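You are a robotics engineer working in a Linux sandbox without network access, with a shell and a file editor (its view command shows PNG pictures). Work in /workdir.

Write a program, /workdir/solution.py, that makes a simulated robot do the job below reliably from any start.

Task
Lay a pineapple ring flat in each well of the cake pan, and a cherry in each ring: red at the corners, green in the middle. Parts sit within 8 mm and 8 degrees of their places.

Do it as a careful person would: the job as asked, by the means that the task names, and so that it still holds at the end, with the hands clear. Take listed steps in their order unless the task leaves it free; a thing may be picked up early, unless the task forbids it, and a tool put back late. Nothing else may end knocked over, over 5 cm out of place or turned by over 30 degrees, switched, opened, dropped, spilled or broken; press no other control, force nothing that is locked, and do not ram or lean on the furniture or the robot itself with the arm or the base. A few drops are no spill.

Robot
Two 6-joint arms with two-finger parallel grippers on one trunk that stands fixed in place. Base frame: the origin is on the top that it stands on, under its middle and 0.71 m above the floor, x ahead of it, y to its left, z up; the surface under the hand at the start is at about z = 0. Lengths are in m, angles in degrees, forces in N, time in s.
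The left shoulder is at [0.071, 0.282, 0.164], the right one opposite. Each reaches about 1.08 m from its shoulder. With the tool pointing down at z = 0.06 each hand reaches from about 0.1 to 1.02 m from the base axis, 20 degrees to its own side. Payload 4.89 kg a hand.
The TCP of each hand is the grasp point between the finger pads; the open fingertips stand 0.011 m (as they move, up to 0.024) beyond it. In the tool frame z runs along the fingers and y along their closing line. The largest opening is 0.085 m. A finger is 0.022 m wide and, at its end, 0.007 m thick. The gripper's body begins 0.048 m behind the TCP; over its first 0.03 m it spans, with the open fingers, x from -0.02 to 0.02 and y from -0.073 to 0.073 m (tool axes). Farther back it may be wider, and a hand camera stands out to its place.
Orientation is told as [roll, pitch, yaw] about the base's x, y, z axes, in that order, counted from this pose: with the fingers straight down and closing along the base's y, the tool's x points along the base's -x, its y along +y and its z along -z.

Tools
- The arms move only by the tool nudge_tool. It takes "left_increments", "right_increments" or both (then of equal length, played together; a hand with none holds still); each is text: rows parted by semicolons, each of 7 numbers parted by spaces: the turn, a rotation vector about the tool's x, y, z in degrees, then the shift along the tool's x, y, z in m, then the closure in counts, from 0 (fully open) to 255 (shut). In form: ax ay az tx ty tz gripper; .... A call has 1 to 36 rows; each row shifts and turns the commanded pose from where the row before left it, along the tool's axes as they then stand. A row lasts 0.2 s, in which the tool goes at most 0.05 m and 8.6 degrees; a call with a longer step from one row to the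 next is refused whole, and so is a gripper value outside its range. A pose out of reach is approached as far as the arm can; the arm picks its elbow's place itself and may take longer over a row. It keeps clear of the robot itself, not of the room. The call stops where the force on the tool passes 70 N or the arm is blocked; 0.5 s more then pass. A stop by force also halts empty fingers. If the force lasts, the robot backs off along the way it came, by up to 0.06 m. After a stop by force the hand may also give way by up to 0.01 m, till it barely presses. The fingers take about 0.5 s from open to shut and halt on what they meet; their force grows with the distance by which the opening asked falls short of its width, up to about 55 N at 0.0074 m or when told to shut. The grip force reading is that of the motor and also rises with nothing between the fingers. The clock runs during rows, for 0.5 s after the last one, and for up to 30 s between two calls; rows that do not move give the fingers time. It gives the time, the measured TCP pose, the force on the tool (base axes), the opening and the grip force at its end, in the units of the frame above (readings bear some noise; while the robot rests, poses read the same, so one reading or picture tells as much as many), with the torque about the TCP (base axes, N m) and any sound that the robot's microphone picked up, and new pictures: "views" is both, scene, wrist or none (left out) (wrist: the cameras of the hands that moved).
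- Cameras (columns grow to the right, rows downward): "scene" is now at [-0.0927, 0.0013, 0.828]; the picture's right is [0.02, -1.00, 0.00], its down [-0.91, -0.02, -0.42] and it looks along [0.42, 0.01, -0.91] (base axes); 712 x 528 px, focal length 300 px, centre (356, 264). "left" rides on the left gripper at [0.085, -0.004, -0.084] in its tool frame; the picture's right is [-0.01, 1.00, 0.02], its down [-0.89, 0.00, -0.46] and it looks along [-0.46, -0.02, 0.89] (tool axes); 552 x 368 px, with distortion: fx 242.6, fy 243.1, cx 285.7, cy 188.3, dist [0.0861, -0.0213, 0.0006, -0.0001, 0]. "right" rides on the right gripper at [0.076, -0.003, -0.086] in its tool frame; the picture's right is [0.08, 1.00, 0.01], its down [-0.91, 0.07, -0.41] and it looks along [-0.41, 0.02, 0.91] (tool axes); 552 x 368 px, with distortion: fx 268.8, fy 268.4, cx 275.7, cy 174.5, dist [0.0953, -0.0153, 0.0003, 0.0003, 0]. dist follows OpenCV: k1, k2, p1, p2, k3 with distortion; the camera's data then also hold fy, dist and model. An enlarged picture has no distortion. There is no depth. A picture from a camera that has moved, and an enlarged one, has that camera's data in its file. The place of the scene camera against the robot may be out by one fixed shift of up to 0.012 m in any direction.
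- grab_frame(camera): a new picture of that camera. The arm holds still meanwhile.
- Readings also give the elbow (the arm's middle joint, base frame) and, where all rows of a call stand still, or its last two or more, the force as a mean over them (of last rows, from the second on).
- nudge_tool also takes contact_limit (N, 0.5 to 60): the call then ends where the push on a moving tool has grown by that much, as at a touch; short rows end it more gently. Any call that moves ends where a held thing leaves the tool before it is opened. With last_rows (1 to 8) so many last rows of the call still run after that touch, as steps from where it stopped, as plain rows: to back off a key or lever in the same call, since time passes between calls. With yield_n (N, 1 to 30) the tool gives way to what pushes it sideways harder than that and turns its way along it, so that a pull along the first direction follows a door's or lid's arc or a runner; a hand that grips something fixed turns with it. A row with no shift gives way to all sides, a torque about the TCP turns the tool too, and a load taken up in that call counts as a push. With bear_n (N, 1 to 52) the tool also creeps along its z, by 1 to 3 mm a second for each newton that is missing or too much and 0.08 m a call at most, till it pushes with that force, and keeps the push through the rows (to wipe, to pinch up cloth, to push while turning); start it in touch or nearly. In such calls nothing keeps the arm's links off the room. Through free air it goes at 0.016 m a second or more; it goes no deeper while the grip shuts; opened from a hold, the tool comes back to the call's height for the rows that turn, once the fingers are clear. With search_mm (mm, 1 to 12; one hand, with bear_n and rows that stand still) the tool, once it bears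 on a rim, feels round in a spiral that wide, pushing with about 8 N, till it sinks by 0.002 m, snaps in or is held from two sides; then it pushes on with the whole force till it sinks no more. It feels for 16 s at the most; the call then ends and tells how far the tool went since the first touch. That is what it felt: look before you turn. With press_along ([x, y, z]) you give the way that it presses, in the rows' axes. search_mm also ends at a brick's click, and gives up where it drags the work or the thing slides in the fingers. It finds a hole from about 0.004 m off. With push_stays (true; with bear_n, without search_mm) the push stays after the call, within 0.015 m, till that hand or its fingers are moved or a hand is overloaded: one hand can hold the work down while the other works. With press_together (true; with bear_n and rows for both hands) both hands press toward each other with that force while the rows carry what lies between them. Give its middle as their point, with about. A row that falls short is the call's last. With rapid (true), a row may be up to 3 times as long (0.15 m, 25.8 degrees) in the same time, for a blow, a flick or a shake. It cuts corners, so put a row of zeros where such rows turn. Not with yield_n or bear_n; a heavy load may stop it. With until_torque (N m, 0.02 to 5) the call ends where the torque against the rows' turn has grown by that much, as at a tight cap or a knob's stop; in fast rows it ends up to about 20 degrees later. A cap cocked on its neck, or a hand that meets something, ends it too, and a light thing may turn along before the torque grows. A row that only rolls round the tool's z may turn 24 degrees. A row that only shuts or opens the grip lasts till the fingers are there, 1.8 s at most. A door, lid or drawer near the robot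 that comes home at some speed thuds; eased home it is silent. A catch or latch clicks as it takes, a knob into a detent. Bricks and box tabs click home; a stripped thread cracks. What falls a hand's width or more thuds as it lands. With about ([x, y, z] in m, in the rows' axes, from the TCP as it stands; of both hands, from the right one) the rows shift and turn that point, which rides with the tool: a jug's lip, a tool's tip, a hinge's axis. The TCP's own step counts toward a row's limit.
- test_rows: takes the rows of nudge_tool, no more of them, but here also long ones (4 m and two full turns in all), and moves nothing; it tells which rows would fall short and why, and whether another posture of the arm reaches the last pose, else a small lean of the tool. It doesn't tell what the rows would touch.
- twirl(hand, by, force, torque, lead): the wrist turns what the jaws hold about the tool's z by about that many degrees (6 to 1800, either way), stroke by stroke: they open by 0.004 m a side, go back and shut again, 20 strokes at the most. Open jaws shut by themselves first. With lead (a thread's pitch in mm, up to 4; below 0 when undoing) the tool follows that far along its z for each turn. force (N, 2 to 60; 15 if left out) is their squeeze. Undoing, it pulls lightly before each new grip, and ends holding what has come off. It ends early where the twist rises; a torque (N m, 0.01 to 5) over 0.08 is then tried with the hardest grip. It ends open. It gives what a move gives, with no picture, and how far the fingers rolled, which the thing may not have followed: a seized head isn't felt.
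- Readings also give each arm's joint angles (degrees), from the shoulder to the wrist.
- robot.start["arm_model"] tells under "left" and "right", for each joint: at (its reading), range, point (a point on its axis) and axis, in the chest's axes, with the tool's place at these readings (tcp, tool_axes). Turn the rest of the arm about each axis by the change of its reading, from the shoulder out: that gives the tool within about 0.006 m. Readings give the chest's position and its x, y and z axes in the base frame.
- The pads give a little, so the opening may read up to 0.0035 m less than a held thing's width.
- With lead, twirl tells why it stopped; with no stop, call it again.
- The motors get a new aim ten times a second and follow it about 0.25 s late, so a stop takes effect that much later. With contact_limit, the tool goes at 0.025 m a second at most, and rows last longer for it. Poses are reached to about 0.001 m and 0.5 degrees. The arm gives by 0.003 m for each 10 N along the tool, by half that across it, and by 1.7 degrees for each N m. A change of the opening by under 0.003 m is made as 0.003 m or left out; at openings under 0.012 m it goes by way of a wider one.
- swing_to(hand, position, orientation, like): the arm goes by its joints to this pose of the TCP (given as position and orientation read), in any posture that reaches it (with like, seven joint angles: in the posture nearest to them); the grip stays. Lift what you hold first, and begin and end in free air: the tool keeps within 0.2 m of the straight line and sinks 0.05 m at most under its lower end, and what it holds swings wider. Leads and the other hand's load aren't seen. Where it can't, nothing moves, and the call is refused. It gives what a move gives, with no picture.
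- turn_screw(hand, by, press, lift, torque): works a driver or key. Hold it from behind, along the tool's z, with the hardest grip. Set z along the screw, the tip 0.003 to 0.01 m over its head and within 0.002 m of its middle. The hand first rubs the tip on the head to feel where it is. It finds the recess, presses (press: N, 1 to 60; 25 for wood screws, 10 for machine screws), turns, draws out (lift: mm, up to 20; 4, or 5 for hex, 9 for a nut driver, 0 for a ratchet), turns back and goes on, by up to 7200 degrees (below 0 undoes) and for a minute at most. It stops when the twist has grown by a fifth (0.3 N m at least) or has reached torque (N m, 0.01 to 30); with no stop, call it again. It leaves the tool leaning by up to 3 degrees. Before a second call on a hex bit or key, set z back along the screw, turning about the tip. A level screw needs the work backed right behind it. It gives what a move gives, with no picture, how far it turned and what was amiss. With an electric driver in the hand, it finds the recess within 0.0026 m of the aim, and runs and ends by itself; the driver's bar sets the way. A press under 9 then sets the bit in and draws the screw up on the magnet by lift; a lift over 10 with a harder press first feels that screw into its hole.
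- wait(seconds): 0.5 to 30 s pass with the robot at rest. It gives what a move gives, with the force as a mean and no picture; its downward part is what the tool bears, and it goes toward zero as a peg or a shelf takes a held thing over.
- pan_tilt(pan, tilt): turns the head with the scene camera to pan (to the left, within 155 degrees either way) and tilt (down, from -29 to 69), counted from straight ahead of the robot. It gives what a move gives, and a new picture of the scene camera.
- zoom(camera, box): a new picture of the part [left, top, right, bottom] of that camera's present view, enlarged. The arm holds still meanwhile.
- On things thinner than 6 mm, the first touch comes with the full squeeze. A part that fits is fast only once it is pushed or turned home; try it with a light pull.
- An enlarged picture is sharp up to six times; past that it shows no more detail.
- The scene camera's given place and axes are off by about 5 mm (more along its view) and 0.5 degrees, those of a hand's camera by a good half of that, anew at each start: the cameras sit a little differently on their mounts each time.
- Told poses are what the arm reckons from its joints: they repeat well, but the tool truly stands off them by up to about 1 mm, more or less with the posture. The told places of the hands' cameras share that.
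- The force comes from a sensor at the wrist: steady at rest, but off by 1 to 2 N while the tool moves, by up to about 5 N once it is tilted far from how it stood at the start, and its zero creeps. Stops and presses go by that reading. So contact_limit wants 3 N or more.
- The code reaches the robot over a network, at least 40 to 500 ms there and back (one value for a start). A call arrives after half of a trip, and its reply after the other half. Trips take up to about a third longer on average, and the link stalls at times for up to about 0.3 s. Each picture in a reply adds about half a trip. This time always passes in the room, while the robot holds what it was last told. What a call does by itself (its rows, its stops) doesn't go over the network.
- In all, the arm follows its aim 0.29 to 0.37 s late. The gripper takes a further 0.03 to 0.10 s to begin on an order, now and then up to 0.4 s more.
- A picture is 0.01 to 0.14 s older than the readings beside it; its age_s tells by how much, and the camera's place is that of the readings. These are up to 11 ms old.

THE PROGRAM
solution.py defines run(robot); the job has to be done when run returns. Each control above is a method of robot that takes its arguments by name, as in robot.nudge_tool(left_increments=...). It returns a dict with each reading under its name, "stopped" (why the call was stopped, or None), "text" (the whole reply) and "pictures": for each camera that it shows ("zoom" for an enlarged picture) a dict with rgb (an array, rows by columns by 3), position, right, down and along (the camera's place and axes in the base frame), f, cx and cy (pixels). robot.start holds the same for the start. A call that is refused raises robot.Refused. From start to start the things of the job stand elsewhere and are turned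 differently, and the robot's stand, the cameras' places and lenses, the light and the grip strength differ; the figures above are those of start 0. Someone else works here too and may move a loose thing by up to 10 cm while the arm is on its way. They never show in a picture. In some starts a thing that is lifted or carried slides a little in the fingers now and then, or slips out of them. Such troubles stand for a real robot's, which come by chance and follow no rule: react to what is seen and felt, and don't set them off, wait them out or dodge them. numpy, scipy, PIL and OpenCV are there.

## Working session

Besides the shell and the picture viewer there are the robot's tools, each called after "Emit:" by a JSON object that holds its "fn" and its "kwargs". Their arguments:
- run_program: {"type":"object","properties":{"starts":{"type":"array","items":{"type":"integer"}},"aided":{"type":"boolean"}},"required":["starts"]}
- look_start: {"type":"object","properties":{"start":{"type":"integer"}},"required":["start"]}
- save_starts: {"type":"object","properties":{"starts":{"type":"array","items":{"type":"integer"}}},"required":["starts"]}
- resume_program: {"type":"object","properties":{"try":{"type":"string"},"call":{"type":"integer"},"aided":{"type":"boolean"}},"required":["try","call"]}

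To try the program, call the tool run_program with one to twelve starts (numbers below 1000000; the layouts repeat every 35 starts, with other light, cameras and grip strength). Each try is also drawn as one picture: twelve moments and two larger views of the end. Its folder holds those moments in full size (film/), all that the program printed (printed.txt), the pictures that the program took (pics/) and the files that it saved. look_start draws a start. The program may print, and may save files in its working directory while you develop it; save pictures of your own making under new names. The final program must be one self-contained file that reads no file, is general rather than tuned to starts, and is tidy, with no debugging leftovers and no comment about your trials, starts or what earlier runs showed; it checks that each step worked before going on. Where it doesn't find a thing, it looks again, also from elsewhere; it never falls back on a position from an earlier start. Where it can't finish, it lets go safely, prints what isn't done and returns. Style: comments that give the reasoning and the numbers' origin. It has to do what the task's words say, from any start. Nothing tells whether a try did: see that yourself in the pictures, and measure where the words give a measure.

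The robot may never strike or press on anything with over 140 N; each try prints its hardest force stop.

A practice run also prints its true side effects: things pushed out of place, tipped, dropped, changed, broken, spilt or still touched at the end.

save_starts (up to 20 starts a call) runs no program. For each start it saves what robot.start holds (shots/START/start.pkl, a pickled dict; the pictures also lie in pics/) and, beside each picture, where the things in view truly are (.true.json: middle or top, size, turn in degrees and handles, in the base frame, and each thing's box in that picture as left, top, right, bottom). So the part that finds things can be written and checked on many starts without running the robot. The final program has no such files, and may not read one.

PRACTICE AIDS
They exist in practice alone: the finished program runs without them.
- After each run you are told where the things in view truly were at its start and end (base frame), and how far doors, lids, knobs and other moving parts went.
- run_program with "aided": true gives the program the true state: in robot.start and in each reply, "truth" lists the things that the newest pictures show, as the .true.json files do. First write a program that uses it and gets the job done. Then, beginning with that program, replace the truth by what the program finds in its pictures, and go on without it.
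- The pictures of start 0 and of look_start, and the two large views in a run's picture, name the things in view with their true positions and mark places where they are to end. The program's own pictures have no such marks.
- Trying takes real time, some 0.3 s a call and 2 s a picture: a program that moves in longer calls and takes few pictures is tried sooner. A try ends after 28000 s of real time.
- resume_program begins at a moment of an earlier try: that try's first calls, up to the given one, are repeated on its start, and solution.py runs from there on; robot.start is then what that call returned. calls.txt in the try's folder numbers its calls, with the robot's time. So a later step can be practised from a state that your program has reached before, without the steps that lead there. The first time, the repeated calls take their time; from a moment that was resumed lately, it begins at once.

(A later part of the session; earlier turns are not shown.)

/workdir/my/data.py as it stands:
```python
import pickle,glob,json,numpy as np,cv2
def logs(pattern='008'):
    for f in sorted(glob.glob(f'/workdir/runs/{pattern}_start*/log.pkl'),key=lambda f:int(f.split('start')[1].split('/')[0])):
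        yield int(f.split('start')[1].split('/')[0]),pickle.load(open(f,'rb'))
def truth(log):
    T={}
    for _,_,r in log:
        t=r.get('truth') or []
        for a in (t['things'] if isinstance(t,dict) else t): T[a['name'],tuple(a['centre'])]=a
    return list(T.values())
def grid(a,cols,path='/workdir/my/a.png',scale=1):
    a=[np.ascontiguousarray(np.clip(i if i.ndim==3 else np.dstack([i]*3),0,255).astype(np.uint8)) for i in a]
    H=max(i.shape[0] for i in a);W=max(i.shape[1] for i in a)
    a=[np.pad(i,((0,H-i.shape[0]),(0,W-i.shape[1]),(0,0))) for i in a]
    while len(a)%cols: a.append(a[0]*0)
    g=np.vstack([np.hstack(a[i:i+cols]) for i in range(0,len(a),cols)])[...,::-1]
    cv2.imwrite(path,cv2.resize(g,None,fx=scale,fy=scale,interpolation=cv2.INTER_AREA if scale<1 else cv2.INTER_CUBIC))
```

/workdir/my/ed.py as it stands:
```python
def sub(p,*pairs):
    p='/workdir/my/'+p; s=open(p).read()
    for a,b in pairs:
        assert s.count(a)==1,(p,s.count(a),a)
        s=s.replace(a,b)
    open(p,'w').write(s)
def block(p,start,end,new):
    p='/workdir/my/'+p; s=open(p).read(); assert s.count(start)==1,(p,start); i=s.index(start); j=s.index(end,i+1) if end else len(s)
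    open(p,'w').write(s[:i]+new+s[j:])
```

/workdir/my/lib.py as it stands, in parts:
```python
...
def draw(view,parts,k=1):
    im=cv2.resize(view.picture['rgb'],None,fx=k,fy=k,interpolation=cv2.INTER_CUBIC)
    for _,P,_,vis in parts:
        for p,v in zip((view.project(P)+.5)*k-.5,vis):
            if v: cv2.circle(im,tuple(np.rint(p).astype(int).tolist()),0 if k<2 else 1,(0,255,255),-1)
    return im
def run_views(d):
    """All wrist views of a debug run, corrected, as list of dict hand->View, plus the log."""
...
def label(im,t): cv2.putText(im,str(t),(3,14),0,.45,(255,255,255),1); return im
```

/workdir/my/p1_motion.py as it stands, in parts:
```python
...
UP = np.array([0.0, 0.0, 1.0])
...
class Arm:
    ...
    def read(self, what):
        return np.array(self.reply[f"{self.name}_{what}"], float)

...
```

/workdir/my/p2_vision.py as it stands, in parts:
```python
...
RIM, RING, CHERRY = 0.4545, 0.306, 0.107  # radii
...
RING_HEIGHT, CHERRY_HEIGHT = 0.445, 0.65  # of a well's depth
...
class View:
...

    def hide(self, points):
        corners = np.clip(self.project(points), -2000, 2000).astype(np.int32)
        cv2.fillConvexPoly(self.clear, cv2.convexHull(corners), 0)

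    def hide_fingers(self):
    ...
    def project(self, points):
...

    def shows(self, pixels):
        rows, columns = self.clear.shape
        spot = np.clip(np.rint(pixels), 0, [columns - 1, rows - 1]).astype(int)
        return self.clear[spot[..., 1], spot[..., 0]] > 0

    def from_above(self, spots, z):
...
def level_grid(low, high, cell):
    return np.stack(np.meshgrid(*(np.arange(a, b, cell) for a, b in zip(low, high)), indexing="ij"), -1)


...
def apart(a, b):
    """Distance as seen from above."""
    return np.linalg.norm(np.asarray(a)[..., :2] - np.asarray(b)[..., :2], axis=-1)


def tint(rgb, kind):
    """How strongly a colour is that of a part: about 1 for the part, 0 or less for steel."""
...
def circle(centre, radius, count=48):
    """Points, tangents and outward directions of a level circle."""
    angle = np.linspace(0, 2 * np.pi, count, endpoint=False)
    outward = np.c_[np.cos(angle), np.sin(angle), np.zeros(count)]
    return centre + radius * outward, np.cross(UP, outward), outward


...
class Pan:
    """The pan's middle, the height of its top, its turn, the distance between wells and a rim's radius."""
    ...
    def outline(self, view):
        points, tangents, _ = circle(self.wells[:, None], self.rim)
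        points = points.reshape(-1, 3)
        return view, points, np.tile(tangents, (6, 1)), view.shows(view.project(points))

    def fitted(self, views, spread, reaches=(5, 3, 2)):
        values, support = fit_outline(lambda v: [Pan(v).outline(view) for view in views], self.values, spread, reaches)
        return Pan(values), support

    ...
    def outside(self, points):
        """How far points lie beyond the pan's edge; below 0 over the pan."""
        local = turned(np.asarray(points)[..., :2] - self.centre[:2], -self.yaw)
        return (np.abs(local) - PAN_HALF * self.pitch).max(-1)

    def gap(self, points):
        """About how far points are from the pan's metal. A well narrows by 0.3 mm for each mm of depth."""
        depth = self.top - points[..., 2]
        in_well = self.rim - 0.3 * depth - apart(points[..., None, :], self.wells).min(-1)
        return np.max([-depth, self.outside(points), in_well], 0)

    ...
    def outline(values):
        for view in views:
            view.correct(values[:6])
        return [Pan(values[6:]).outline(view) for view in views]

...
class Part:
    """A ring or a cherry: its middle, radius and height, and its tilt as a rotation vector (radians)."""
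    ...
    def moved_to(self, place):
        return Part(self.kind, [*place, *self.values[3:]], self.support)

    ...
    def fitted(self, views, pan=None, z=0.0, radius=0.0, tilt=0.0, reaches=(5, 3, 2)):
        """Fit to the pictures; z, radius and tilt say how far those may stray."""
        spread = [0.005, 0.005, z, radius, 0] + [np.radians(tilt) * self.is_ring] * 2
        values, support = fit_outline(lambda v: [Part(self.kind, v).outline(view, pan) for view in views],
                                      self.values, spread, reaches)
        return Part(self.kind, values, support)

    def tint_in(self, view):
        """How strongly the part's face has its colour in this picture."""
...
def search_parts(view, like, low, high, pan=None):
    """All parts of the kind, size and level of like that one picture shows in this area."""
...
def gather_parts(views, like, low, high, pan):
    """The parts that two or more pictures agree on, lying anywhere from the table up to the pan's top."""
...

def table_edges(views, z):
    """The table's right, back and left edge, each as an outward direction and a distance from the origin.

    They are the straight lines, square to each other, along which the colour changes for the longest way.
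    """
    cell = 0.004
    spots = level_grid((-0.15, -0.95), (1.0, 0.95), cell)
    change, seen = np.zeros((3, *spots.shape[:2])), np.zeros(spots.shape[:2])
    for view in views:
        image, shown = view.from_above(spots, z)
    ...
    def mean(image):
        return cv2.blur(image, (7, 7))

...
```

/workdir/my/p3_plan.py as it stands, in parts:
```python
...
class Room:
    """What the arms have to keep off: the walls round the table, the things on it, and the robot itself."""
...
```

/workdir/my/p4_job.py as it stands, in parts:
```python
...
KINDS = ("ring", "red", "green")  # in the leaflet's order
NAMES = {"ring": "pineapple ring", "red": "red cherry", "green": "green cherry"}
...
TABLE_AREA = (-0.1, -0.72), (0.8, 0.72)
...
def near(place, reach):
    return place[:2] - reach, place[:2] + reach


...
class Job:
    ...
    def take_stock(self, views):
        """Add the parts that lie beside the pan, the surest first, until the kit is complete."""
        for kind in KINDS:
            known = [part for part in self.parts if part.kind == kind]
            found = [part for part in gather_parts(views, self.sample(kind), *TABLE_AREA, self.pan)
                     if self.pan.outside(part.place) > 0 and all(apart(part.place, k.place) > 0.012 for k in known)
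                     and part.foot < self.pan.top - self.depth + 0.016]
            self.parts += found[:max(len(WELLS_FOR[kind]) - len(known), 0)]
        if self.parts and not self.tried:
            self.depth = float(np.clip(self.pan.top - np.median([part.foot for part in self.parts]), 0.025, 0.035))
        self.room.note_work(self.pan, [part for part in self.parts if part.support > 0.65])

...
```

View /workdir/my/a.png

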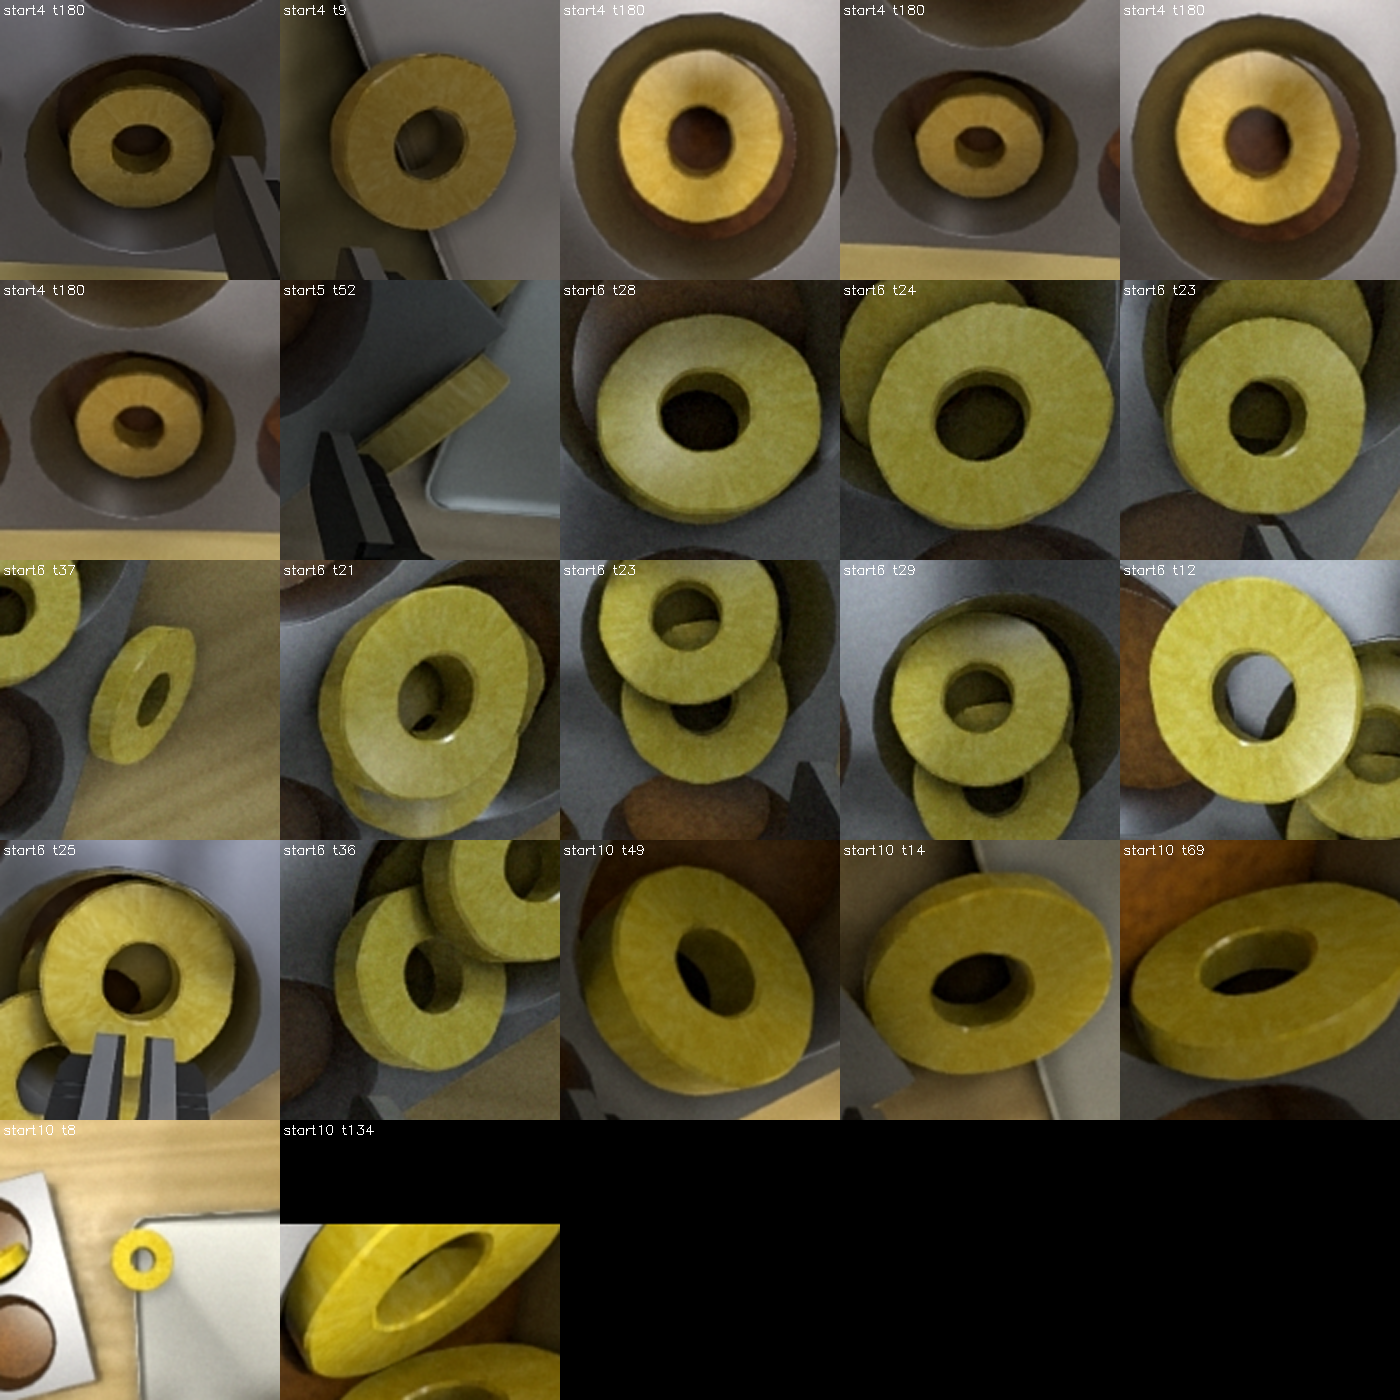

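```bash
cd /workdir/my; cat > e.py <<'E'
from ed import *
sub('p2_vision.py',
("""def table_edges(views, z):
""",'''def gather_fallen(views, like, known, low, high, pan):
    """Rings that lean on something or barely show, the surest first: colour proposes them, their edges decide."""
    def sampled(images, points):
        """For each point, the mean and the least of the pictures that show it; 0 if fewer than two do."""
        pixels = [view.project(points) for view in views]
        seen = np.ma.masked_invalid([cv2.remap(image, at.astype(np.float32), None, cv2.INTER_NEAREST, borderValue=np.nan)
                                     for image, at in zip(images, pixels)])
        return ((seen.mean(0) + seen.min(0)) / 2 * (seen.count(0) > 1)).filled(0)

    images = []
    for view in views:
        image = np.clip(tint(view.image, "ring"), 0, 2)
        for ring in known:
            cv2.fillConvexPoly(image, cv2.convexHull(np.clip(view.project(ring.outline(view)[1]), -2000, 2000).astype(np.int32)), np.nan)
        images.append(np.where(view.clear, image, np.nan))
    spots = level_grid(low, high, 0.005).reshape(-1, 1, 2) @ np.eye(2, 3)
    spots = spots[sampled(images, spots + circle(UP * (like.top + 0.005), 0.7 * like.radius, 8)[0]).mean(1) > 0.2]
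    guesses, scores = [], []
    for tilt, count in ((0, 1), (0.45, 8), (0.8, 12), (1.15, 12)) if len(spots) else ():
        # Its lowest edge rests on a floor or on another ring.
        lowest = like.foot + like.radius * np.sin(tilt) + like.height / 2 * np.cos(tilt)
        for axis, z in itertools.product(circle(0, tilt, count)[0], lowest + np.array([-0.004, 0.002, 0.01])):
            guess = Part("ring", [0, 0, z, like.radius, like.height, *axis[:2]])
            face, beside, hole = (sampled(images, spots + guess.place + circle(0, share * like.radius, n)[0] @ guess.axes.T).mean(1)
                                  for share, n in ((0.8, 10), (1.3, 10), (0, 1)))
            guesses.append(guess)
            scores.append(face - 0.7 * beside - 0.3 * hole)
    rings, scores = [], np.array(scores)
    for _ in range(6):
        if not scores.size or scores.max() < 0.1:
            break
        close = apart(spots[:, 0], spots[scores.max(0).argmax(), 0]) < like.radius
        best = np.transpose(np.unravel_index(np.argsort(-scores * close, None)[:12:3], scores.shape))
        ring = max((guesses[k].moved_to(guesses[k].place + spots[at, 0]).fitted(views, pan, z=0.005, tilt=15, reaches=(9, 5, 3, 2))
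                    for k, at in best), key=lambda fit: fit.support)
        ring.score = scores.max()
        scores[:, close] = 0
        rings.append(ring)
    return sorted(rings, key=lambda ring: -ring.support)


def table_edges(views, z):
'''))
sub('p4_job.py',("0.025, 0.035))","0.023, 0.036))"))
E
python3 e.py; cat > fl.py <<'E'
from lib import *
def surveys(d):
    D,get=run_views(d); two=[i for i,r in enumerate(D['log']) if len(r['pictures'])==2]
    starts=[i for i in two if i-1 not in two]
    for i in starts:
        if i+4 not in two: continue
        far=[get(k,h) for k in range(i,i+5) for h in ('left','right')]; close=[get(k) for k in range(i+5,min(i+9,len(D['log'])))]
        T={}
        for k in range(i,min(i+9,len(D['log']))):
            for t in D['log'][k]['truth']: T[t['name'],tuple(np.round(t['centre'],2))]=t
        T=list(T.values()); p=[t for t in T if 'pan' in t['name']][0]
        pan=Pan([*p['centre'][:2],D['pan'][2],p['yaw'],*D['pan'][4:]]); depth=p['size'][2]-.0045
        like=Part('ring',[0,0,pan.top-depth+RING_HEIGHT*depth/2,RING*pan.pitch,RING_HEIGHT*depth])
        yield i,far,close,[t for t in T if 'ring' in t['name']],pan,like
def test(d,only=None):
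    for i,far,close,T,pan,like in surveys(d):
        if only and not any(i<=k<i+10 for k in only): continue
        known=[p for p in gather_parts(close,like,*near(pan.centre,.23),pan) if pan.outside(p.place)<.01]+[p for p in gather_parts(far,like,*TABLE_AREA,pan) if pan.outside(p.place)>0 and p.foot<like.foot+.016]
        def e(p):
            t=min(T,key=lambda t:np.linalg.norm(p.place-t['centre'])); return '%.0fmm t%.0f/%d s%.2f'%(1e3*np.linalg.norm(p.place-t['centre']),p.tilt,t['tilt'],p.support)
        miss=[t for t in T if all(np.linalg.norm(p.place-t['centre'])>.008 for p in known)]
        print(d,i,'known',[e(p) for p in known]); print('    missing',[(t['centre'],t['tilt']) for t in miss])
        for name,V,area in (('close',close,near(pan.centre,.25)),('far',far,TABLE_AREA)):
            t0=time.time(); F=gather_fallen(V,like,known,*area,pan); print('    ',name,'%.0fs'%(time.time()-t0),[e(p)+' c%.2f'%p.score for p in F],flush=True)
if __name__=='__main__':
    for d,o in (('018_start5',[95]),('018_start6',[22,40,55,86,100]),('018_start10',[22,38,82]),('022_start153',[0])): test(d,o)
E
timeout 560 python3 fl.py
```

```text
018_start5 92 known ['2mm t0/0 s1.00', '2mm t0/0 s0.92', '1mm t0/0 s0.93', '1mm t0/0 s0.92', '1mm t0/0 s0.92']
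    missing [([0.367, 0.148, 0.015], 52)]
     close 9s ['129mm t14/52 s0.58 c0.24', '259mm t39/0 s0.52 c0.28', '262mm t40/0 s0.48 c0.31', '12mm t84/52 s0.41 c0.27', '33mm t75/0 s0.38 c0.27', '18mm t25/0 s0.35 c0.24']Traceback (most recent call last):
  File "/workdir/my/fl.py", line 26, in <module>
    for d,o in (('018_start5',[95]),('018_start6',[22,40,55,86,100]),('018_start10',[22,38,82]),('022_start153',[0])): test(d,o)
                                                                                                                       ~~~~^^^^^
  File "/workdir/my/fl.py", line 24, in test
    t0=time.time(); F=gather_fallen(V,like,known,*area,pan); print('    ',name,'%.0fs'%(time.time()-t0),[e(p)+' c%.2f'%p.score for p in F],flush=True)
                      ~~~~~~~~~~~~~^^^^^^^^^^^^^^^^^^^^^^^^
  File "/workdir/my/p2_vision.py", line 401, in gather_fallen
    spots = spots[sampled(images, spots + circle(UP * (like.top + 0.005), 0.7 * like.radius, 8)[0]).mean(1) > 0.2]
                  ~~~~~~~^^^^^^^^^^^^^^^^^^^^^^^^^^^^^^^^^^^^^^^^^^^^^^^^^^^^^^^^^^^^^^^^^^^^^^^^^^
  File "/workdir/my/p2_vision.py", line 390, in sampled
    seen = np.ma.masked_invalid([cv2.remap(image, at.astype(np.float32), None, cv2.INTER_NEAREST, borderValue=np.nan)
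                                 ~~~~~~~~~^^^^^^^^^^^^^^^^^^^^^^^^^^^^^^^^^^^^^^^^^^^^^^^^^^^^^^^^^^^^^^^^^^^^^^^^^^^
cv2.error: OpenCV(4.12.0) /io/opencv/modules/imgproc/src/imgwarp.cpp:1713: error: (-215:Assertion failed) dst.cols < SHRT_MAX && dst.rows < SHRT_MAX && src.cols < SHRT_MAX && src.rows < SHRT_MAX in function 'remap'
```

```bash
cd /workdir/my; cat > t.py <<'E'
from lib import *
a=[]
for f in sorted(glob.glob('/workdir/runs/019_*')+glob.glob('/workdir/runs/022_*')+glob.glob('/workdir/runs/023_*')):
    d=f.split('/')[-1]; D,get=run_views(d); v=get(2,'left')
    R=[t for t in D['log'][2]['truth'] if 'ring' in t['name']]
    P=[Part('ring',[*t['centre'],t['size'][0]/2,t['size'][2]]) for t in R]
    rt=np.median([x for p in P if (x:=p.tint_in(v))])
    im=tint(v.image,'ring')/rt
    a.append(label(np.vstack([cv2.resize(v.picture['rgb'],None,fx=.3,fy=.3,interpolation=cv2.INTER_AREA),cv2.resize(np.dstack([np.clip(im*200,0,255).astype(np.uint8)]*3),None,fx=.3,fy=.3,interpolation=cv2.INTER_AREA)]),'%s %.2f'%(d[9:],rt)))
grid(a,9)
E
python3 t.py
```

```text
(no output)
```

View /workdir/my/a.png

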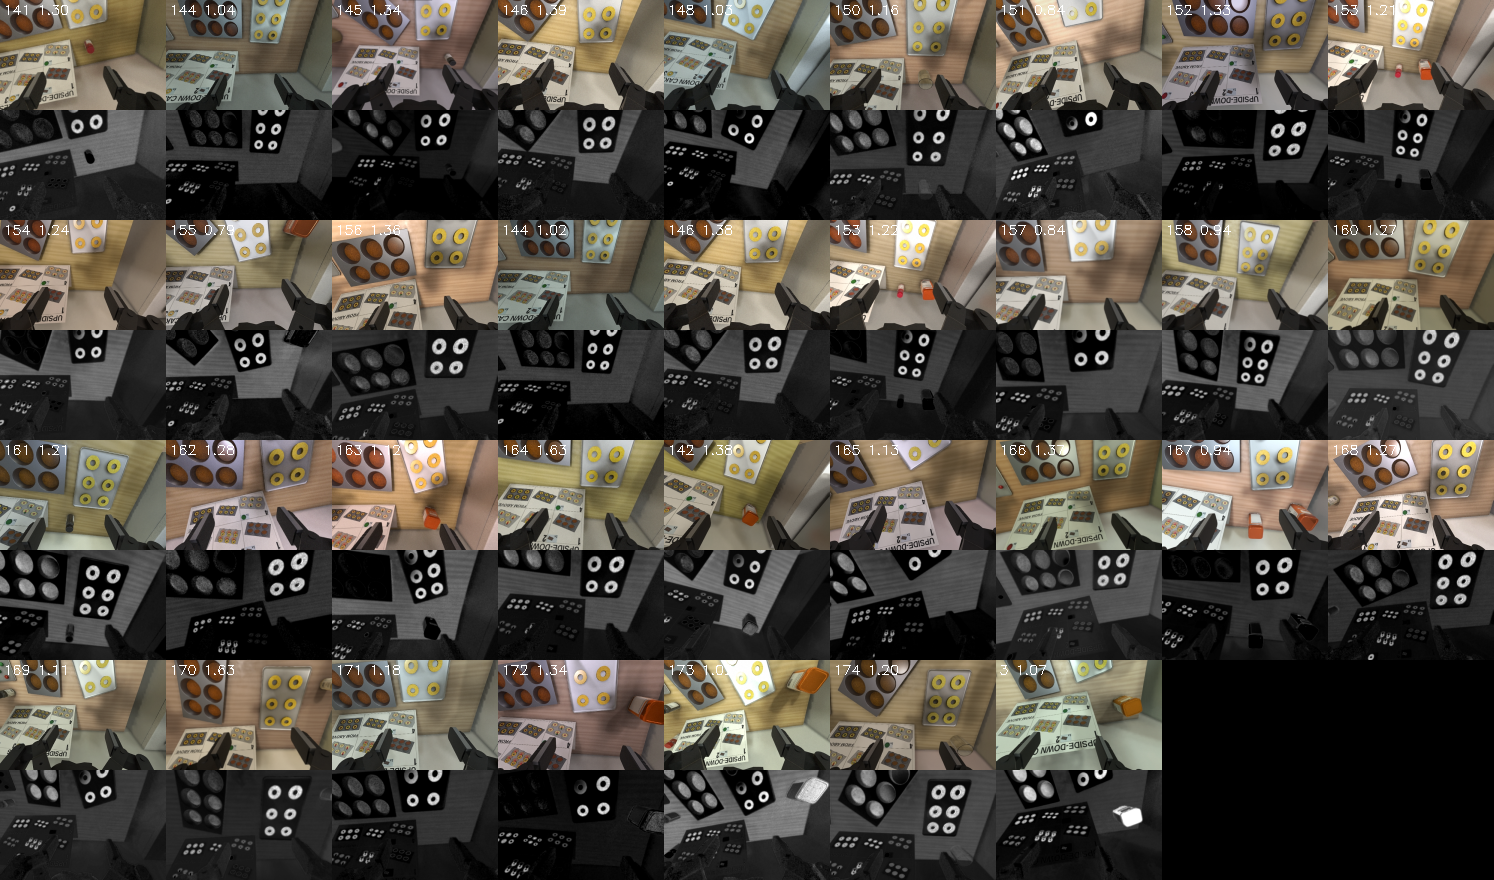

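```bash
cd /workdir/my; cat > e.py <<'E'
from ed import *
s=open('p2_vision.py').read(); a=s.index('def gather_fallen'); b=s.index('def table_edges')
s=s[:a]+'''def gather_fallen(views, like, known, low, high, pan):
    """Further rings, that lean on something or barely show: colour proposes them and their edges decide."""
    images = []
    for view in views:
        image = np.clip(tint(view.image, "ring"), 0, 2)
        for ring in known:
            cv2.fillConvexPoly(image, view.hull(ring.outline(view)[1]), np.nan)
        images.append(np.where(view.clear, image, np.nan))

    def colour(ring, share, count=10):
        """For the ring moved to each spot, the tint at this share of its radius, where two pictures show it."""
        points = spots[:, None] + ring.place + circle(0, share * ring.radius, count)[0] @ ring.axes.T
        seen = np.ma.masked_invalid([view.pick(image, view.project(points)) for view, image in zip(views, images)])
        return ((seen.mean(0) + seen.min(0)) / 2 * (seen.count(0) > 1)).filled(0).mean(1)

    spots = level_grid(low, high, 0.005).reshape(-1, 2) @ np.eye(2, 3)
    middling = like.moved_to(UP * (like.top + 0.005))
    spots = spots[np.argsort(0.7 * colour(middling, 1.8) - colour(middling, 0.6))[:1000]]
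    # A ring's lowest edge rests on the table, a floor or another ring.
    guesses = [Part("ring", [0, 0, like.foot + z + like.radius * np.sin(tilt) + like.height / 2 * np.cos(tilt),
                             like.radius, like.height, *axis[:2]])
               for tilt, count in ((0, 1), (0.45, 8), (0.8, 12), (1.15, 12))
               for axis in circle(0, tilt, count)[0] for z in (-0.004, 0.002, 0.01)]
    scores = np.array([colour(ring, 0.8) - 0.7 * colour(ring, 1.3) - 0.3 * colour(ring, 0, 1) for ring in guesses])
    rings = []
    while len(rings) < 6 and scores.max() > 0.2:
        close = apart(spots, spots[scores.max(0).argmax()]) < like.radius
        starts = np.transpose(np.unravel_index(np.argsort(-scores * close, None)[:18:3], scores.shape))
        fits = [guesses[k].moved_to(guesses[k].place + spots[at]).fitted(views, pan, z=0.005, tilt=15, reaches=(12, 8, 5, 3, 2))
                for k, at in starts]
        rings.append(max(fits, key=lambda ring: ring.support))
        rings[-1].score = scores.max()
        scores[:, close] = 0
    return sorted(rings, key=lambda ring: -ring.support)


'''+s[b:]
open('p2_vision.py','w').write(s)
sub('p2_vision.py',("""    def hide(self, points):
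        corners = np.clip(self.project(points), -2000, 2000).astype(np.int32)
        cv2.fillConvexPoly(self.clear, cv2.convexHull(corners), 0)
""","""    def hull(self, points):
        return cv2.convexHull(np.clip(self.project(points), -2000, 2000).astype(np.int32))

    def hide(self, points):
        cv2.fillConvexPoly(self.clear, self.hull(points), 0)
"""),
("""    def shows(self, pixels):
        rows, columns = self.clear.shape
        spot = np.clip(np.rint(pixels), 0, [columns - 1, rows - 1]).astype(int)
        return self.clear[spot[..., 1], spot[..., 0]] > 0
""","""    def pick(self, image, pixels):
        rows, columns = self.clear.shape
        spot = np.clip(np.rint(pixels), 0, [columns - 1, rows - 1]).astype(int)
        return image[spot[..., 1], spot[..., 0]]

    def shows(self, pixels):
        return self.pick(self.clear, pixels) > 0
"""))
E
python3 e.py; timeout 560 python3 fl.py
```

```text
018_start5 92 known ['2mm t0/0 s1.00', '2mm t0/0 s0.92', '1mm t0/0 s0.93', '1mm t0/0 s0.92', '1mm t0/0 s0.92']
    missing [([0.367, 0.148, 0.015], 52)]
     close 16s ['129mm t14/52 s0.60 c0.24', '264mm t39/0 s0.55 c0.31', '260mm t39/0 s0.53 c0.29', '4mm t38/52 s0.44 c0.27', '34mm t39/0 s0.40 c0.27', '29mm t28/0 s0.34 c0.26']
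     far 39s ['3mm t52/52 s0.70 c0.55', '231mm t79/0 s0.56 c0.23', '29mm t62/0 s0.56 c0.36', '29mm t67/0 s0.54 c0.23', '31mm t56/0 s0.52 c0.35', '47mm t38/0 s0.51 c0.27']
018_start6 19 known ['4mm t0/0 s0.84', '1mm t0/0 s0.90', '2mm t0/0 s0.90', '0mm t0/0 s0.90', '2mm t0/0 s0.93']
    missing [([0.285, 0.058, 0.019], 28)]
     close 14s ['1mm t28/28 s0.93 c0.62', '214mm t17/28 s0.66 c0.48', '355mm t87/28 s0.55 c0.48', '186mm t20/28 s0.52 c0.33', '341mm t60/28 s0.51 c0.49', '42mm t13/28 s0.35 c0.34']
     far 30s ['2mm t28/28 s0.90 c0.96', '660mm t43/28 s0.89 c0.58', '37mm t42/28 s0.63 c0.36', '637mm t48/28 s0.54 c0.38', '78mm t14/28 s0.46 c0.39', '600mm t46/28 s0.27 c0.47']
018_start6 38 known ['2mm t0/0 s1.00', '2mm t24/24 s0.99', '1mm t0/0 s0.97', '2mm t0/0 s0.96', '1mm t0/0 s0.92']
    missing [([0.277, 0.064, 0.006], 0)]
     close 15s ['175mm t33/0 s0.61 c0.33', '100mm t14/0 s0.58 c0.33', '220mm t68/0 s0.52 c0.52', '2mm t1/0 s0.51 c0.57', '39mm t27/0 s0.38 c0.36', '36mm t50/0 s0.38 c0.39']
     far 33s ['220mm t53/0 s0.81 c0.28', '33mm t59/0 s0.50 c0.42', '85mm t40/24 s0.44 c0.29', '436mm t88/0 s0.43 c0.37', '289mm t56/0 s0.33 c0.31', '300mm t69/0 s0.31 c0.28']
018_start6 51 known ['2mm t0/0 s1.00', '1mm t0/0 s0.95', '2mm t0/0 s0.91', '1mm t0/0 s0.90']
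    missing [([0.277, 0.064, 0.006], 0), ([0.289, 0.051, 0.027], 23)]
     close 13s ['1mm t24/23 s0.95 c0.81', '172mm t33/0 s0.69 c0.33', '104mm t15/0 s0.59 c0.33', '206mm t61/0 s0.48 c0.48', '207mm t62/0 s0.47 c0.51', '36mm t20/0 s0.37 c0.31']
     far 36s ['3mm t23/23 s0.90 c0.87', '476mm t43/0 s0.60 c0.29', '40mm t46/0 s0.56 c0.36', '405mm t89/0 s0.43 c0.28', '280mm t55/0 s0.31 c0.38', '426mm t54/0 s0.27 c0.36']
018_start6 83 known ['2mm t0/0 s1.00', '2mm t0/0 s0.95', '1mm t24/23 s0.98', '1mm t0/0 s0.96', '3mm t39/37 s1.00']
    missing [([0.277, 0.064, 0.006], 0)]
     close 15s ['175mm t33/0 s0.75 c0.32', '220mm t4/0 s0.59 c0.54', '98mm t14/0 s0.58 c0.33', '196mm t9/0 s0.52 c0.53', '17mm t42/0 s0.41 c0.61', '42mm t16/0 s0.40 c0.33']
     far 35s ['122mm t37/0 s0.53 c0.29', '417mm t92/0 s0.47 c0.35', '34mm t69/23 s0.46 c0.51', '80mm t36/37 s0.45 c0.31', '295mm t74/0 s0.35 c0.29', '280mm t25/0 s0.29 c0.30']
018_start6 96 known ['2mm t0/0 s1.00', '2mm t0/0 s0.95', '1mm t21/21 s1.00', '1mm t0/0 s0.93']
    missing [([0.277, 0.064, 0.006], 0), ([0.288, 0.053, 0.026], 21)]
     close 16s ['175mm t33/0 s0.68 c0.34', '219mm t68/0 s0.51 c0.52', '203mm t71/0 s0.49 c0.49', '27mm t53/21 s0.42 c0.65', '13mm t68/21 s0.37 c0.58', '40mm t42/21 s0.28 c0.35']
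     far 35s ['38mm t74/21 s0.55 c0.32', '37mm t82/21 s0.51 c0.39', '11mm t22/21 s0.45 c0.81', '39mm t26/0 s0.37 c0.30', '424mm t57/0 s0.26 c0.38', '294mm t37/0 s0.21 c0.35']
018_start10 20 known ['3mm t49/49 s1.00', '2mm t0/0 s0.86', '2mm t0/0 s0.95', '2mm t0/0 s0.93', '2mm t0/0 s0.79', '1mm t0/0 s0.92']
    missing []
     close 14s ['79mm t16/49 s0.65 c0.73', '126mm t17/49 s0.57 c0.59', '146mm t13/49 s0.50 c0.39', '109mm t20/49 s0.43 c0.47', '52mm t25/49 s0.38 c0.45', '71mm t25/49 s0.35 c0.36']
     far 37s ['263mm t44/0 s0.57 c0.25', '36mm t41/49 s0.53 c0.47', '96mm t65/49 s0.44 c0.35', '98mm t20/49 s0.40 c0.25', '24mm t48/49 s0.40 c0.45', '85mm t79/0 s0.26 c0.25']
018_start10 35 known ['2mm t0/0 s0.98', '1mm t14/14 s0.96', '1mm t0/0 s0.99', '1mm t0/0 s0.94', '1mm t0/0 s0.92', '1mm t0/0 s0.92', '351mm t0/0 s0.61']
    missing []
     close 13s ['61mm t42/14 s0.80 c0.34', '97mm t16/0 s0.63 c0.71', '134mm t17/0 s0.56 c0.59', '87mm t12/0 s0.47 c0.43', '124mm t8/0 s0.37 c0.40', '53mm t69/0 s0.34 c0.58']
     far 33s ['243mm t53/0 s0.79 c0.31', '47mm t96/0 s0.66 c0.37', '44mm t62/0 s0.48 c0.34', '32mm t73/0 s0.48 c0.66', '263mm t97/0 s0.47 c0.32', '79mm t54/0 s0.24 c0.32']
018_start10 79 known ['3mm t0/0 s1.00', '2mm t0/0 s0.99', '2mm t0/0 s0.98', '3mm t0/0 s0.93', '1mm t0/0 s0.95']
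    missing [([0.242, 0.045, 0.028], 69)]
     close 15s ['4mm t70/69 s0.62 c1.07', '37mm t50/69 s0.40 c0.59', '52mm t36/0 s0.36 c0.61', '50mm t43/0 s0.35 c0.56', '46mm t63/0 s0.32 c0.61', '31mm t24/0 s0.28 c0.56']
```

```bash
cd /workdir/my; cat > e.py <<'E'
from ed import *
sub('p2_vision.py',("""        seen = np.ma.masked_invalid([view.pick(image, view.project(points)) for view, image in zip(views, images)])
        return ((seen.mean(0) + seen.min(0)) / 2 * (seen.count(0) > 1)).filled(0).mean(1)
""","""        seen = np.sort([view.pick(image, view.project(points)) for view, image in zip(views, images)], 0)
        return np.nan_to_num(seen[:2].mean(0)).mean(1)
"""),
("[:1000]]","[:600]]"),
("""        fits = [guesses[k].moved_to(guesses[k].place + spots[at]).fitted(views, pan, z=0.005, tilt=15, reaches=(12, 8, 5, 3, 2))
""","""        witnesses = [view for view in views if view.shows(view.project(spots[close].mean(0)))] or views
        fits = [guesses[k].moved_to(guesses[k].place + spots[at]).fitted(witnesses, pan, z=0.005, tilt=15)
"""),("[:18:3]","[:12:3]"),("len(rings) < 6 and scores.max() > 0.2","len(rings) < 5 and scores.max() > 0.25"))
sub('fl.py',("for name,V,area in (('close',close,near(pan.centre,.25)),('far',far,TABLE_AREA)):","ref=np.median([x for p in known for v in far if (x:=p.tint_in(v))]); print('    ref %.2f'%ref)\n        for name,V,area in (('far',far,TABLE_AREA),):"),
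("[e(p)+' c%.2f'%p.score for p in F]","[e(p)+' c%.2f T%.2f n%d g%.0f'%(p.score,np.median([x for v in V if (x:=p.tint_in(v))] or [0])/ref,sum(p.outline(v,pan)[3].sum() for v in V),1e3*pan.gap(p.outline(V[0])[1]).min()) for p in F if p.support>.5]"),
("print(d,i,'known',[e(p) for p in known]);","print(d,i,'known',len(known));"),
("    for d,o in (","    for d,o in ["),("('022_start153',[0])): test","('022_start153',[0])][int(sys.argv[1])::2]: test"))
E
python3 e.py; (timeout 560 python3 fl.py 0 > o0.txt 2>&1 &  timeout 560 python3 fl.py 1 > o1.txt 2>&1; wait); cat o0.txt o1.txt
```

```text
018_start5 92 known 5
    missing [([0.367, 0.148, 0.015], 52)]
    ref 0.60
     far 6s ['3mm t52/52 s0.72 c0.67 T1.38 n367 g3', '34mm t37/0 s0.62 c0.37 T0.99 n155 g-2', '36mm t49/0 s0.61 c0.36 T0.97 n160 g-2']
018_start10 20 known 6
    missing []
    ref 1.91
     far 8s ['156mm t18/49 s0.55 c0.28 T0.40 n171 g-1', '117mm t20/49 s0.55 c0.36 T0.42 n255 g-1']
018_start10 35 known 7
    missing []
    ref 1.75
     far 6s []
018_start10 79 known 5
    missing [([0.242, 0.045, 0.028], 69)]
    ref 1.66
     far 7s ['2mm t70/69 s0.93 c0.80 T0.90 n163 g0', '33mm t50/0 s0.53 c0.76 T0.53 n93 g-9']
018_start6 19 known 5
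    missing [([0.285, 0.058, 0.019], 28)]
    ref 1.20
     far 6s ['2mm t28/28 s0.90 c1.04 T1.05 n249 g3']
018_start6 38 known 5
    missing [([0.277, 0.064, 0.006], 0)]
    ref 1.23
     far 6s []
018_start6 51 known 4
    missing [([0.277, 0.064, 0.006], 0), ([0.289, 0.051, 0.027], 23)]
    ref 1.22
     far 7s ['4mm t24/23 s0.94 c0.88 T1.05 n241 g4', '482mm t43/0 s0.69 c0.35 T0.18 n79 g384', '40mm t46/23 s0.58 c0.38 T0.48 n129 g-3']
018_start6 83 known 5
    missing [([0.277, 0.064, 0.006], 0)]
    ref 1.21
     far 6s []
018_start6 96 known 4
    missing [([0.277, 0.064, 0.006], 0), ([0.288, 0.053, 0.026], 21)]
    ref 1.20
     far 6s []
022_start153 0 known 7
    missing []
    ref 1.23
     far 3s ['496mm t47/0 s0.55 c0.47 T0.27 n120 g147', '462mm t66/0 s0.52 c0.54 T0.74 n122 g116']
```

```bash
cd /workdir/my; cat > e.py <<'E'
from ed import *
sub('p2_vision.py',("scores.max() > 0.25","scores.max() > 0.45"),("        rings[-1].score = scores.max()\n",""),
("    return sorted(rings, key=lambda ring: -ring.support)","    return sorted((ring for ring in rings if ring.support > 0.62), key=lambda ring: -ring.support)"))
E
python3 e.py; cat > fp.py <<'E'
from fl import *
F=sorted(glob.glob('/workdir/runs/019_*')+glob.glob('/workdir/runs/022_start1[56][0-478]')+glob.glob('/workdir/runs/023_*'))
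for f in F[int(sys.argv[1])::2]:
    d=f.split('/')[-1]; D,_=run_views(d); i,far,close,_,pan,like=next(surveys(d)); o=[]; lo=[]
    depth=like.height/RING_HEIGHT
    for kind in KINDS:
        T=np.array([t['centre'] for r in D['log'] for t in r['truth'] if t['name']==NAMES[kind]])
        L=like if kind=='ring' else Part(kind,[0,0,pan.top-depth+depth*CHERRY_HEIGHT/2,CHERRY*pan.pitch,CHERRY_HEIGHT*depth])
        P=[p for p in gather_parts(far,L,*TABLE_AREA,pan) if pan.outside(p.place)>0 and p.foot<L.foot+.016]
        real=[p for p in P if apart(T,p.place).min()<.008]
        tt=lambda p:np.median([x for v in far if (x:=p.tint_in(v))] or [0])
        tk=lambda p:int(ndimage.maximum_filter(D['room'][1][.13],3)[tuple(np.rint((p.place[:2]-Room.LOW)/.01).astype(int))])
        lo.append('%d s%.2f T%.2f k%d'%(len(real),min(p.support for p in real),min(map(tt,real)),sum(map(tk,real))))
        X=gather_fallen(far,L,real,*TABLE_AREA,pan) if kind=='ring' else []
        o+=['%s%s%s s%.2f T%.2f k%d t%.0f'%('F'*(p in X),kind,np.round(p.place*1e3).astype(int).tolist(),p.support,tt(p),tk(p),p.tilt) for p in P+X if p not in real]
    print(d[9:],' | '.join(lo),' FALSE:',o,flush=True)
E
(timeout 570 python3 fp.py 0 > o0.txt 2>&1 &  timeout 570 python3 fp.py 1 > o1.txt 2>&1; wait); cat o0.txt o1.txt
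```

```text
141 6 s0.92 T0.94 k0 | 4 s1.00 T1.07 k0 | 2 s1.00 T0.68 k0  FALSE: []
145 6 s0.82 T0.78 k0 | 4 s0.73 T0.94 k0 | 2 s0.73 T0.93 k0  FALSE: []
148 6 s0.89 T0.61 k0 | 4 s1.00 T0.96 k0 | 2 s1.00 T1.07 k0  FALSE: []
151 6 s0.81 T0.87 k0 | 4 s1.00 T1.02 k0 | 2 s1.00 T1.19 k0  FALSE: []
153 6 s0.62 T0.81 k0 | 4 s1.00 T1.25 k0 | 2 s1.00 T1.11 k0  FALSE: ['ring[331, -557, -2] s0.55 T0.38 k1 t0']
155 6 s0.86 T0.48 k0 | 4 s0.91 T1.02 k0 | 2 s0.88 T0.74 k0  FALSE: []
153 6 s0.56 T0.81 k0 | 4 s0.89 T1.31 k0 | 2 s0.94 T1.12 k0  FALSE: ['red[726, -267, 4] s0.80 T-0.20 k0 t0']
158 6 s0.77 T0.73 k0 | 4 s1.00 T0.90 k0 | 2 s0.90 T0.83 k0  FALSE: []
161 6 s0.90 T1.15 k0 | 4 s0.89 T0.67 k0 | 2 s1.00 T1.00 k0  FALSE: []
163 6 s0.88 T0.77 k0 | 4 s0.99 T1.28 k0 | 2 s0.98 T0.97 k0  FALSE: []
142 6 s0.86 T0.79 k0 | 4 s0.97 T1.18 k0 | 2 s0.96 T0.79 k0  FALSE: ['ring[559, -228, 20] s0.57 T0.22 k0 t0']
166 6 s0.88 T1.29 k0 | 4 s0.92 T1.00 k0 | 2 s0.89 T0.58 k0  FALSE: []
168 6 s0.99 T1.16 k0 | 4 s0.88 T1.01 k0 | 2 s0.89 T0.64 k0  FALSE: []
170 6 s0.98 T1.54 k0 | 4 s0.99 T1.19 k0 | 2 s1.00 T1.04 k0  FALSE: []
172 6 s0.88 T0.87 k0 | 4 s1.00 T0.99 k0 | 2 s1.00 T0.97 k0  FALSE: []
174 6 s0.93 T1.19 k0 | 4 s0.99 T0.67 k0 | 2 s0.99 T0.98 k0  FALSE: []
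144 6 s0.95 T0.88 k0 | 4 s1.00 T1.25 k0 | 2 s1.00 T0.96 k0  FALSE: []
146 6 s0.79 T0.68 k0 | 4 s1.00 T1.01 k0 | 2 s1.00 T0.91 k0  FALSE: []
150 6 s0.86 T0.87 k0 | 4 s1.00 T1.05 k1 | 2 s1.00 T0.65 k0  FALSE: []
152 6 s0.82 T1.24 k0 | 4 s0.80 T1.14 k0 | 2 s0.76 T0.94 k0  FALSE: []
154 6 s0.90 T0.91 k0 | 4 s1.00 T1.25 k0 | 2 s1.00 T0.88 k0  FALSE: ['red[733, -210, 21] s0.72 T-0.13 k0 t0']
156 6 s0.94 T1.32 k0 | 4 s0.99 T0.94 k0 | 2 s1.00 T0.78 k0  FALSE: []
157 6 s0.65 T0.49 k0 | 4 s0.96 T0.89 k0 | 2 s0.99 T0.74 k0  FALSE: []
160 6 s0.93 T1.13 k0 | 4 s1.00 T1.02 k0 | 2 s0.99 T0.69 k0  FALSE: []
162 6 s0.98 T1.18 k0 | 4 s1.00 T0.91 k0 | 2 s1.00 T0.98 k0  FALSE: ['Fring[651, -349, 33] s0.78 T1.26 k0 t58']
164 6 s0.88 T1.40 k0 | 4 s0.98 T1.13 k0 | 2 s0.98 T1.06 k0  FALSE: ['red[737, -51, 11] s0.74 T-0.11 k0 t0']
165 6 s0.90 T0.94 k0 | 4 s1.00 T0.81 k0 | 2 s0.99 T0.81 k0  FALSE: []
167 6 s0.70 T0.73 k0 | 4 s0.90 T0.74 k1 | 2 s0.96 T0.66 k0  FALSE: []
169 6 s0.86 T0.63 k0 | 4 s0.76 T0.66 k0 | 2 s0.78 T0.82 k0  FALSE: []
171 6 s0.84 T0.84 k0 | 4 s1.00 T1.15 k0 | 2 s1.00 T1.02 k0  FALSE: []
173 6 s0.85 T0.12 k0 | 4 s0.94 T0.75 k0 | 2 s0.95 T0.93 k0  FALSE: []
3 6 s0.63 T1.11 k0 | 4 s1.00 T0.85 k0 | 2 s0.97 T0.84 k0  FALSE: ['ring[683, -58, -6] s0.64 T0.27 k0 t0', 'ring[616, 70, 14] s0.58 T0.16 k0 t0']
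```

```bash
cd /workdir/my; cat > t.py <<'E'
from fl import *
a=[]
for d in ('022_start153','023_start3','022_start157'):
    i,far,close,T,pan,like=next(surveys(d))
    P=[p for p in gather_parts(far,like,*TABLE_AREA,pan)][:6]; p=min(P,key=lambda p:p.support); n=0
    for v in far:
        if v.shows(v.project(p.place)) and n<5:
            o=p.outline(v,pan); q=p.fitted([v],pan,radius=.001); k=5
            im=draw(v,[o],k); c=np.rint(v.project(p.place)*k).astype(int); im=np.pad(im,((130,130),(130,130),(0,0)))[c[1]:c[1]+260,c[0]:c[0]+260].copy()
            a.append(label(im//5*4,'%s n%d s%.2f S%d'%(v.arm.name[0],o[3].sum(),q.support,len(search_parts(v,like,*near(p.place,.055),pan))))); n+=1
    a+=[a[0]*0]*(5-n)
grid(a,5)
E
python3 t.py
```

```text
(no output)
```

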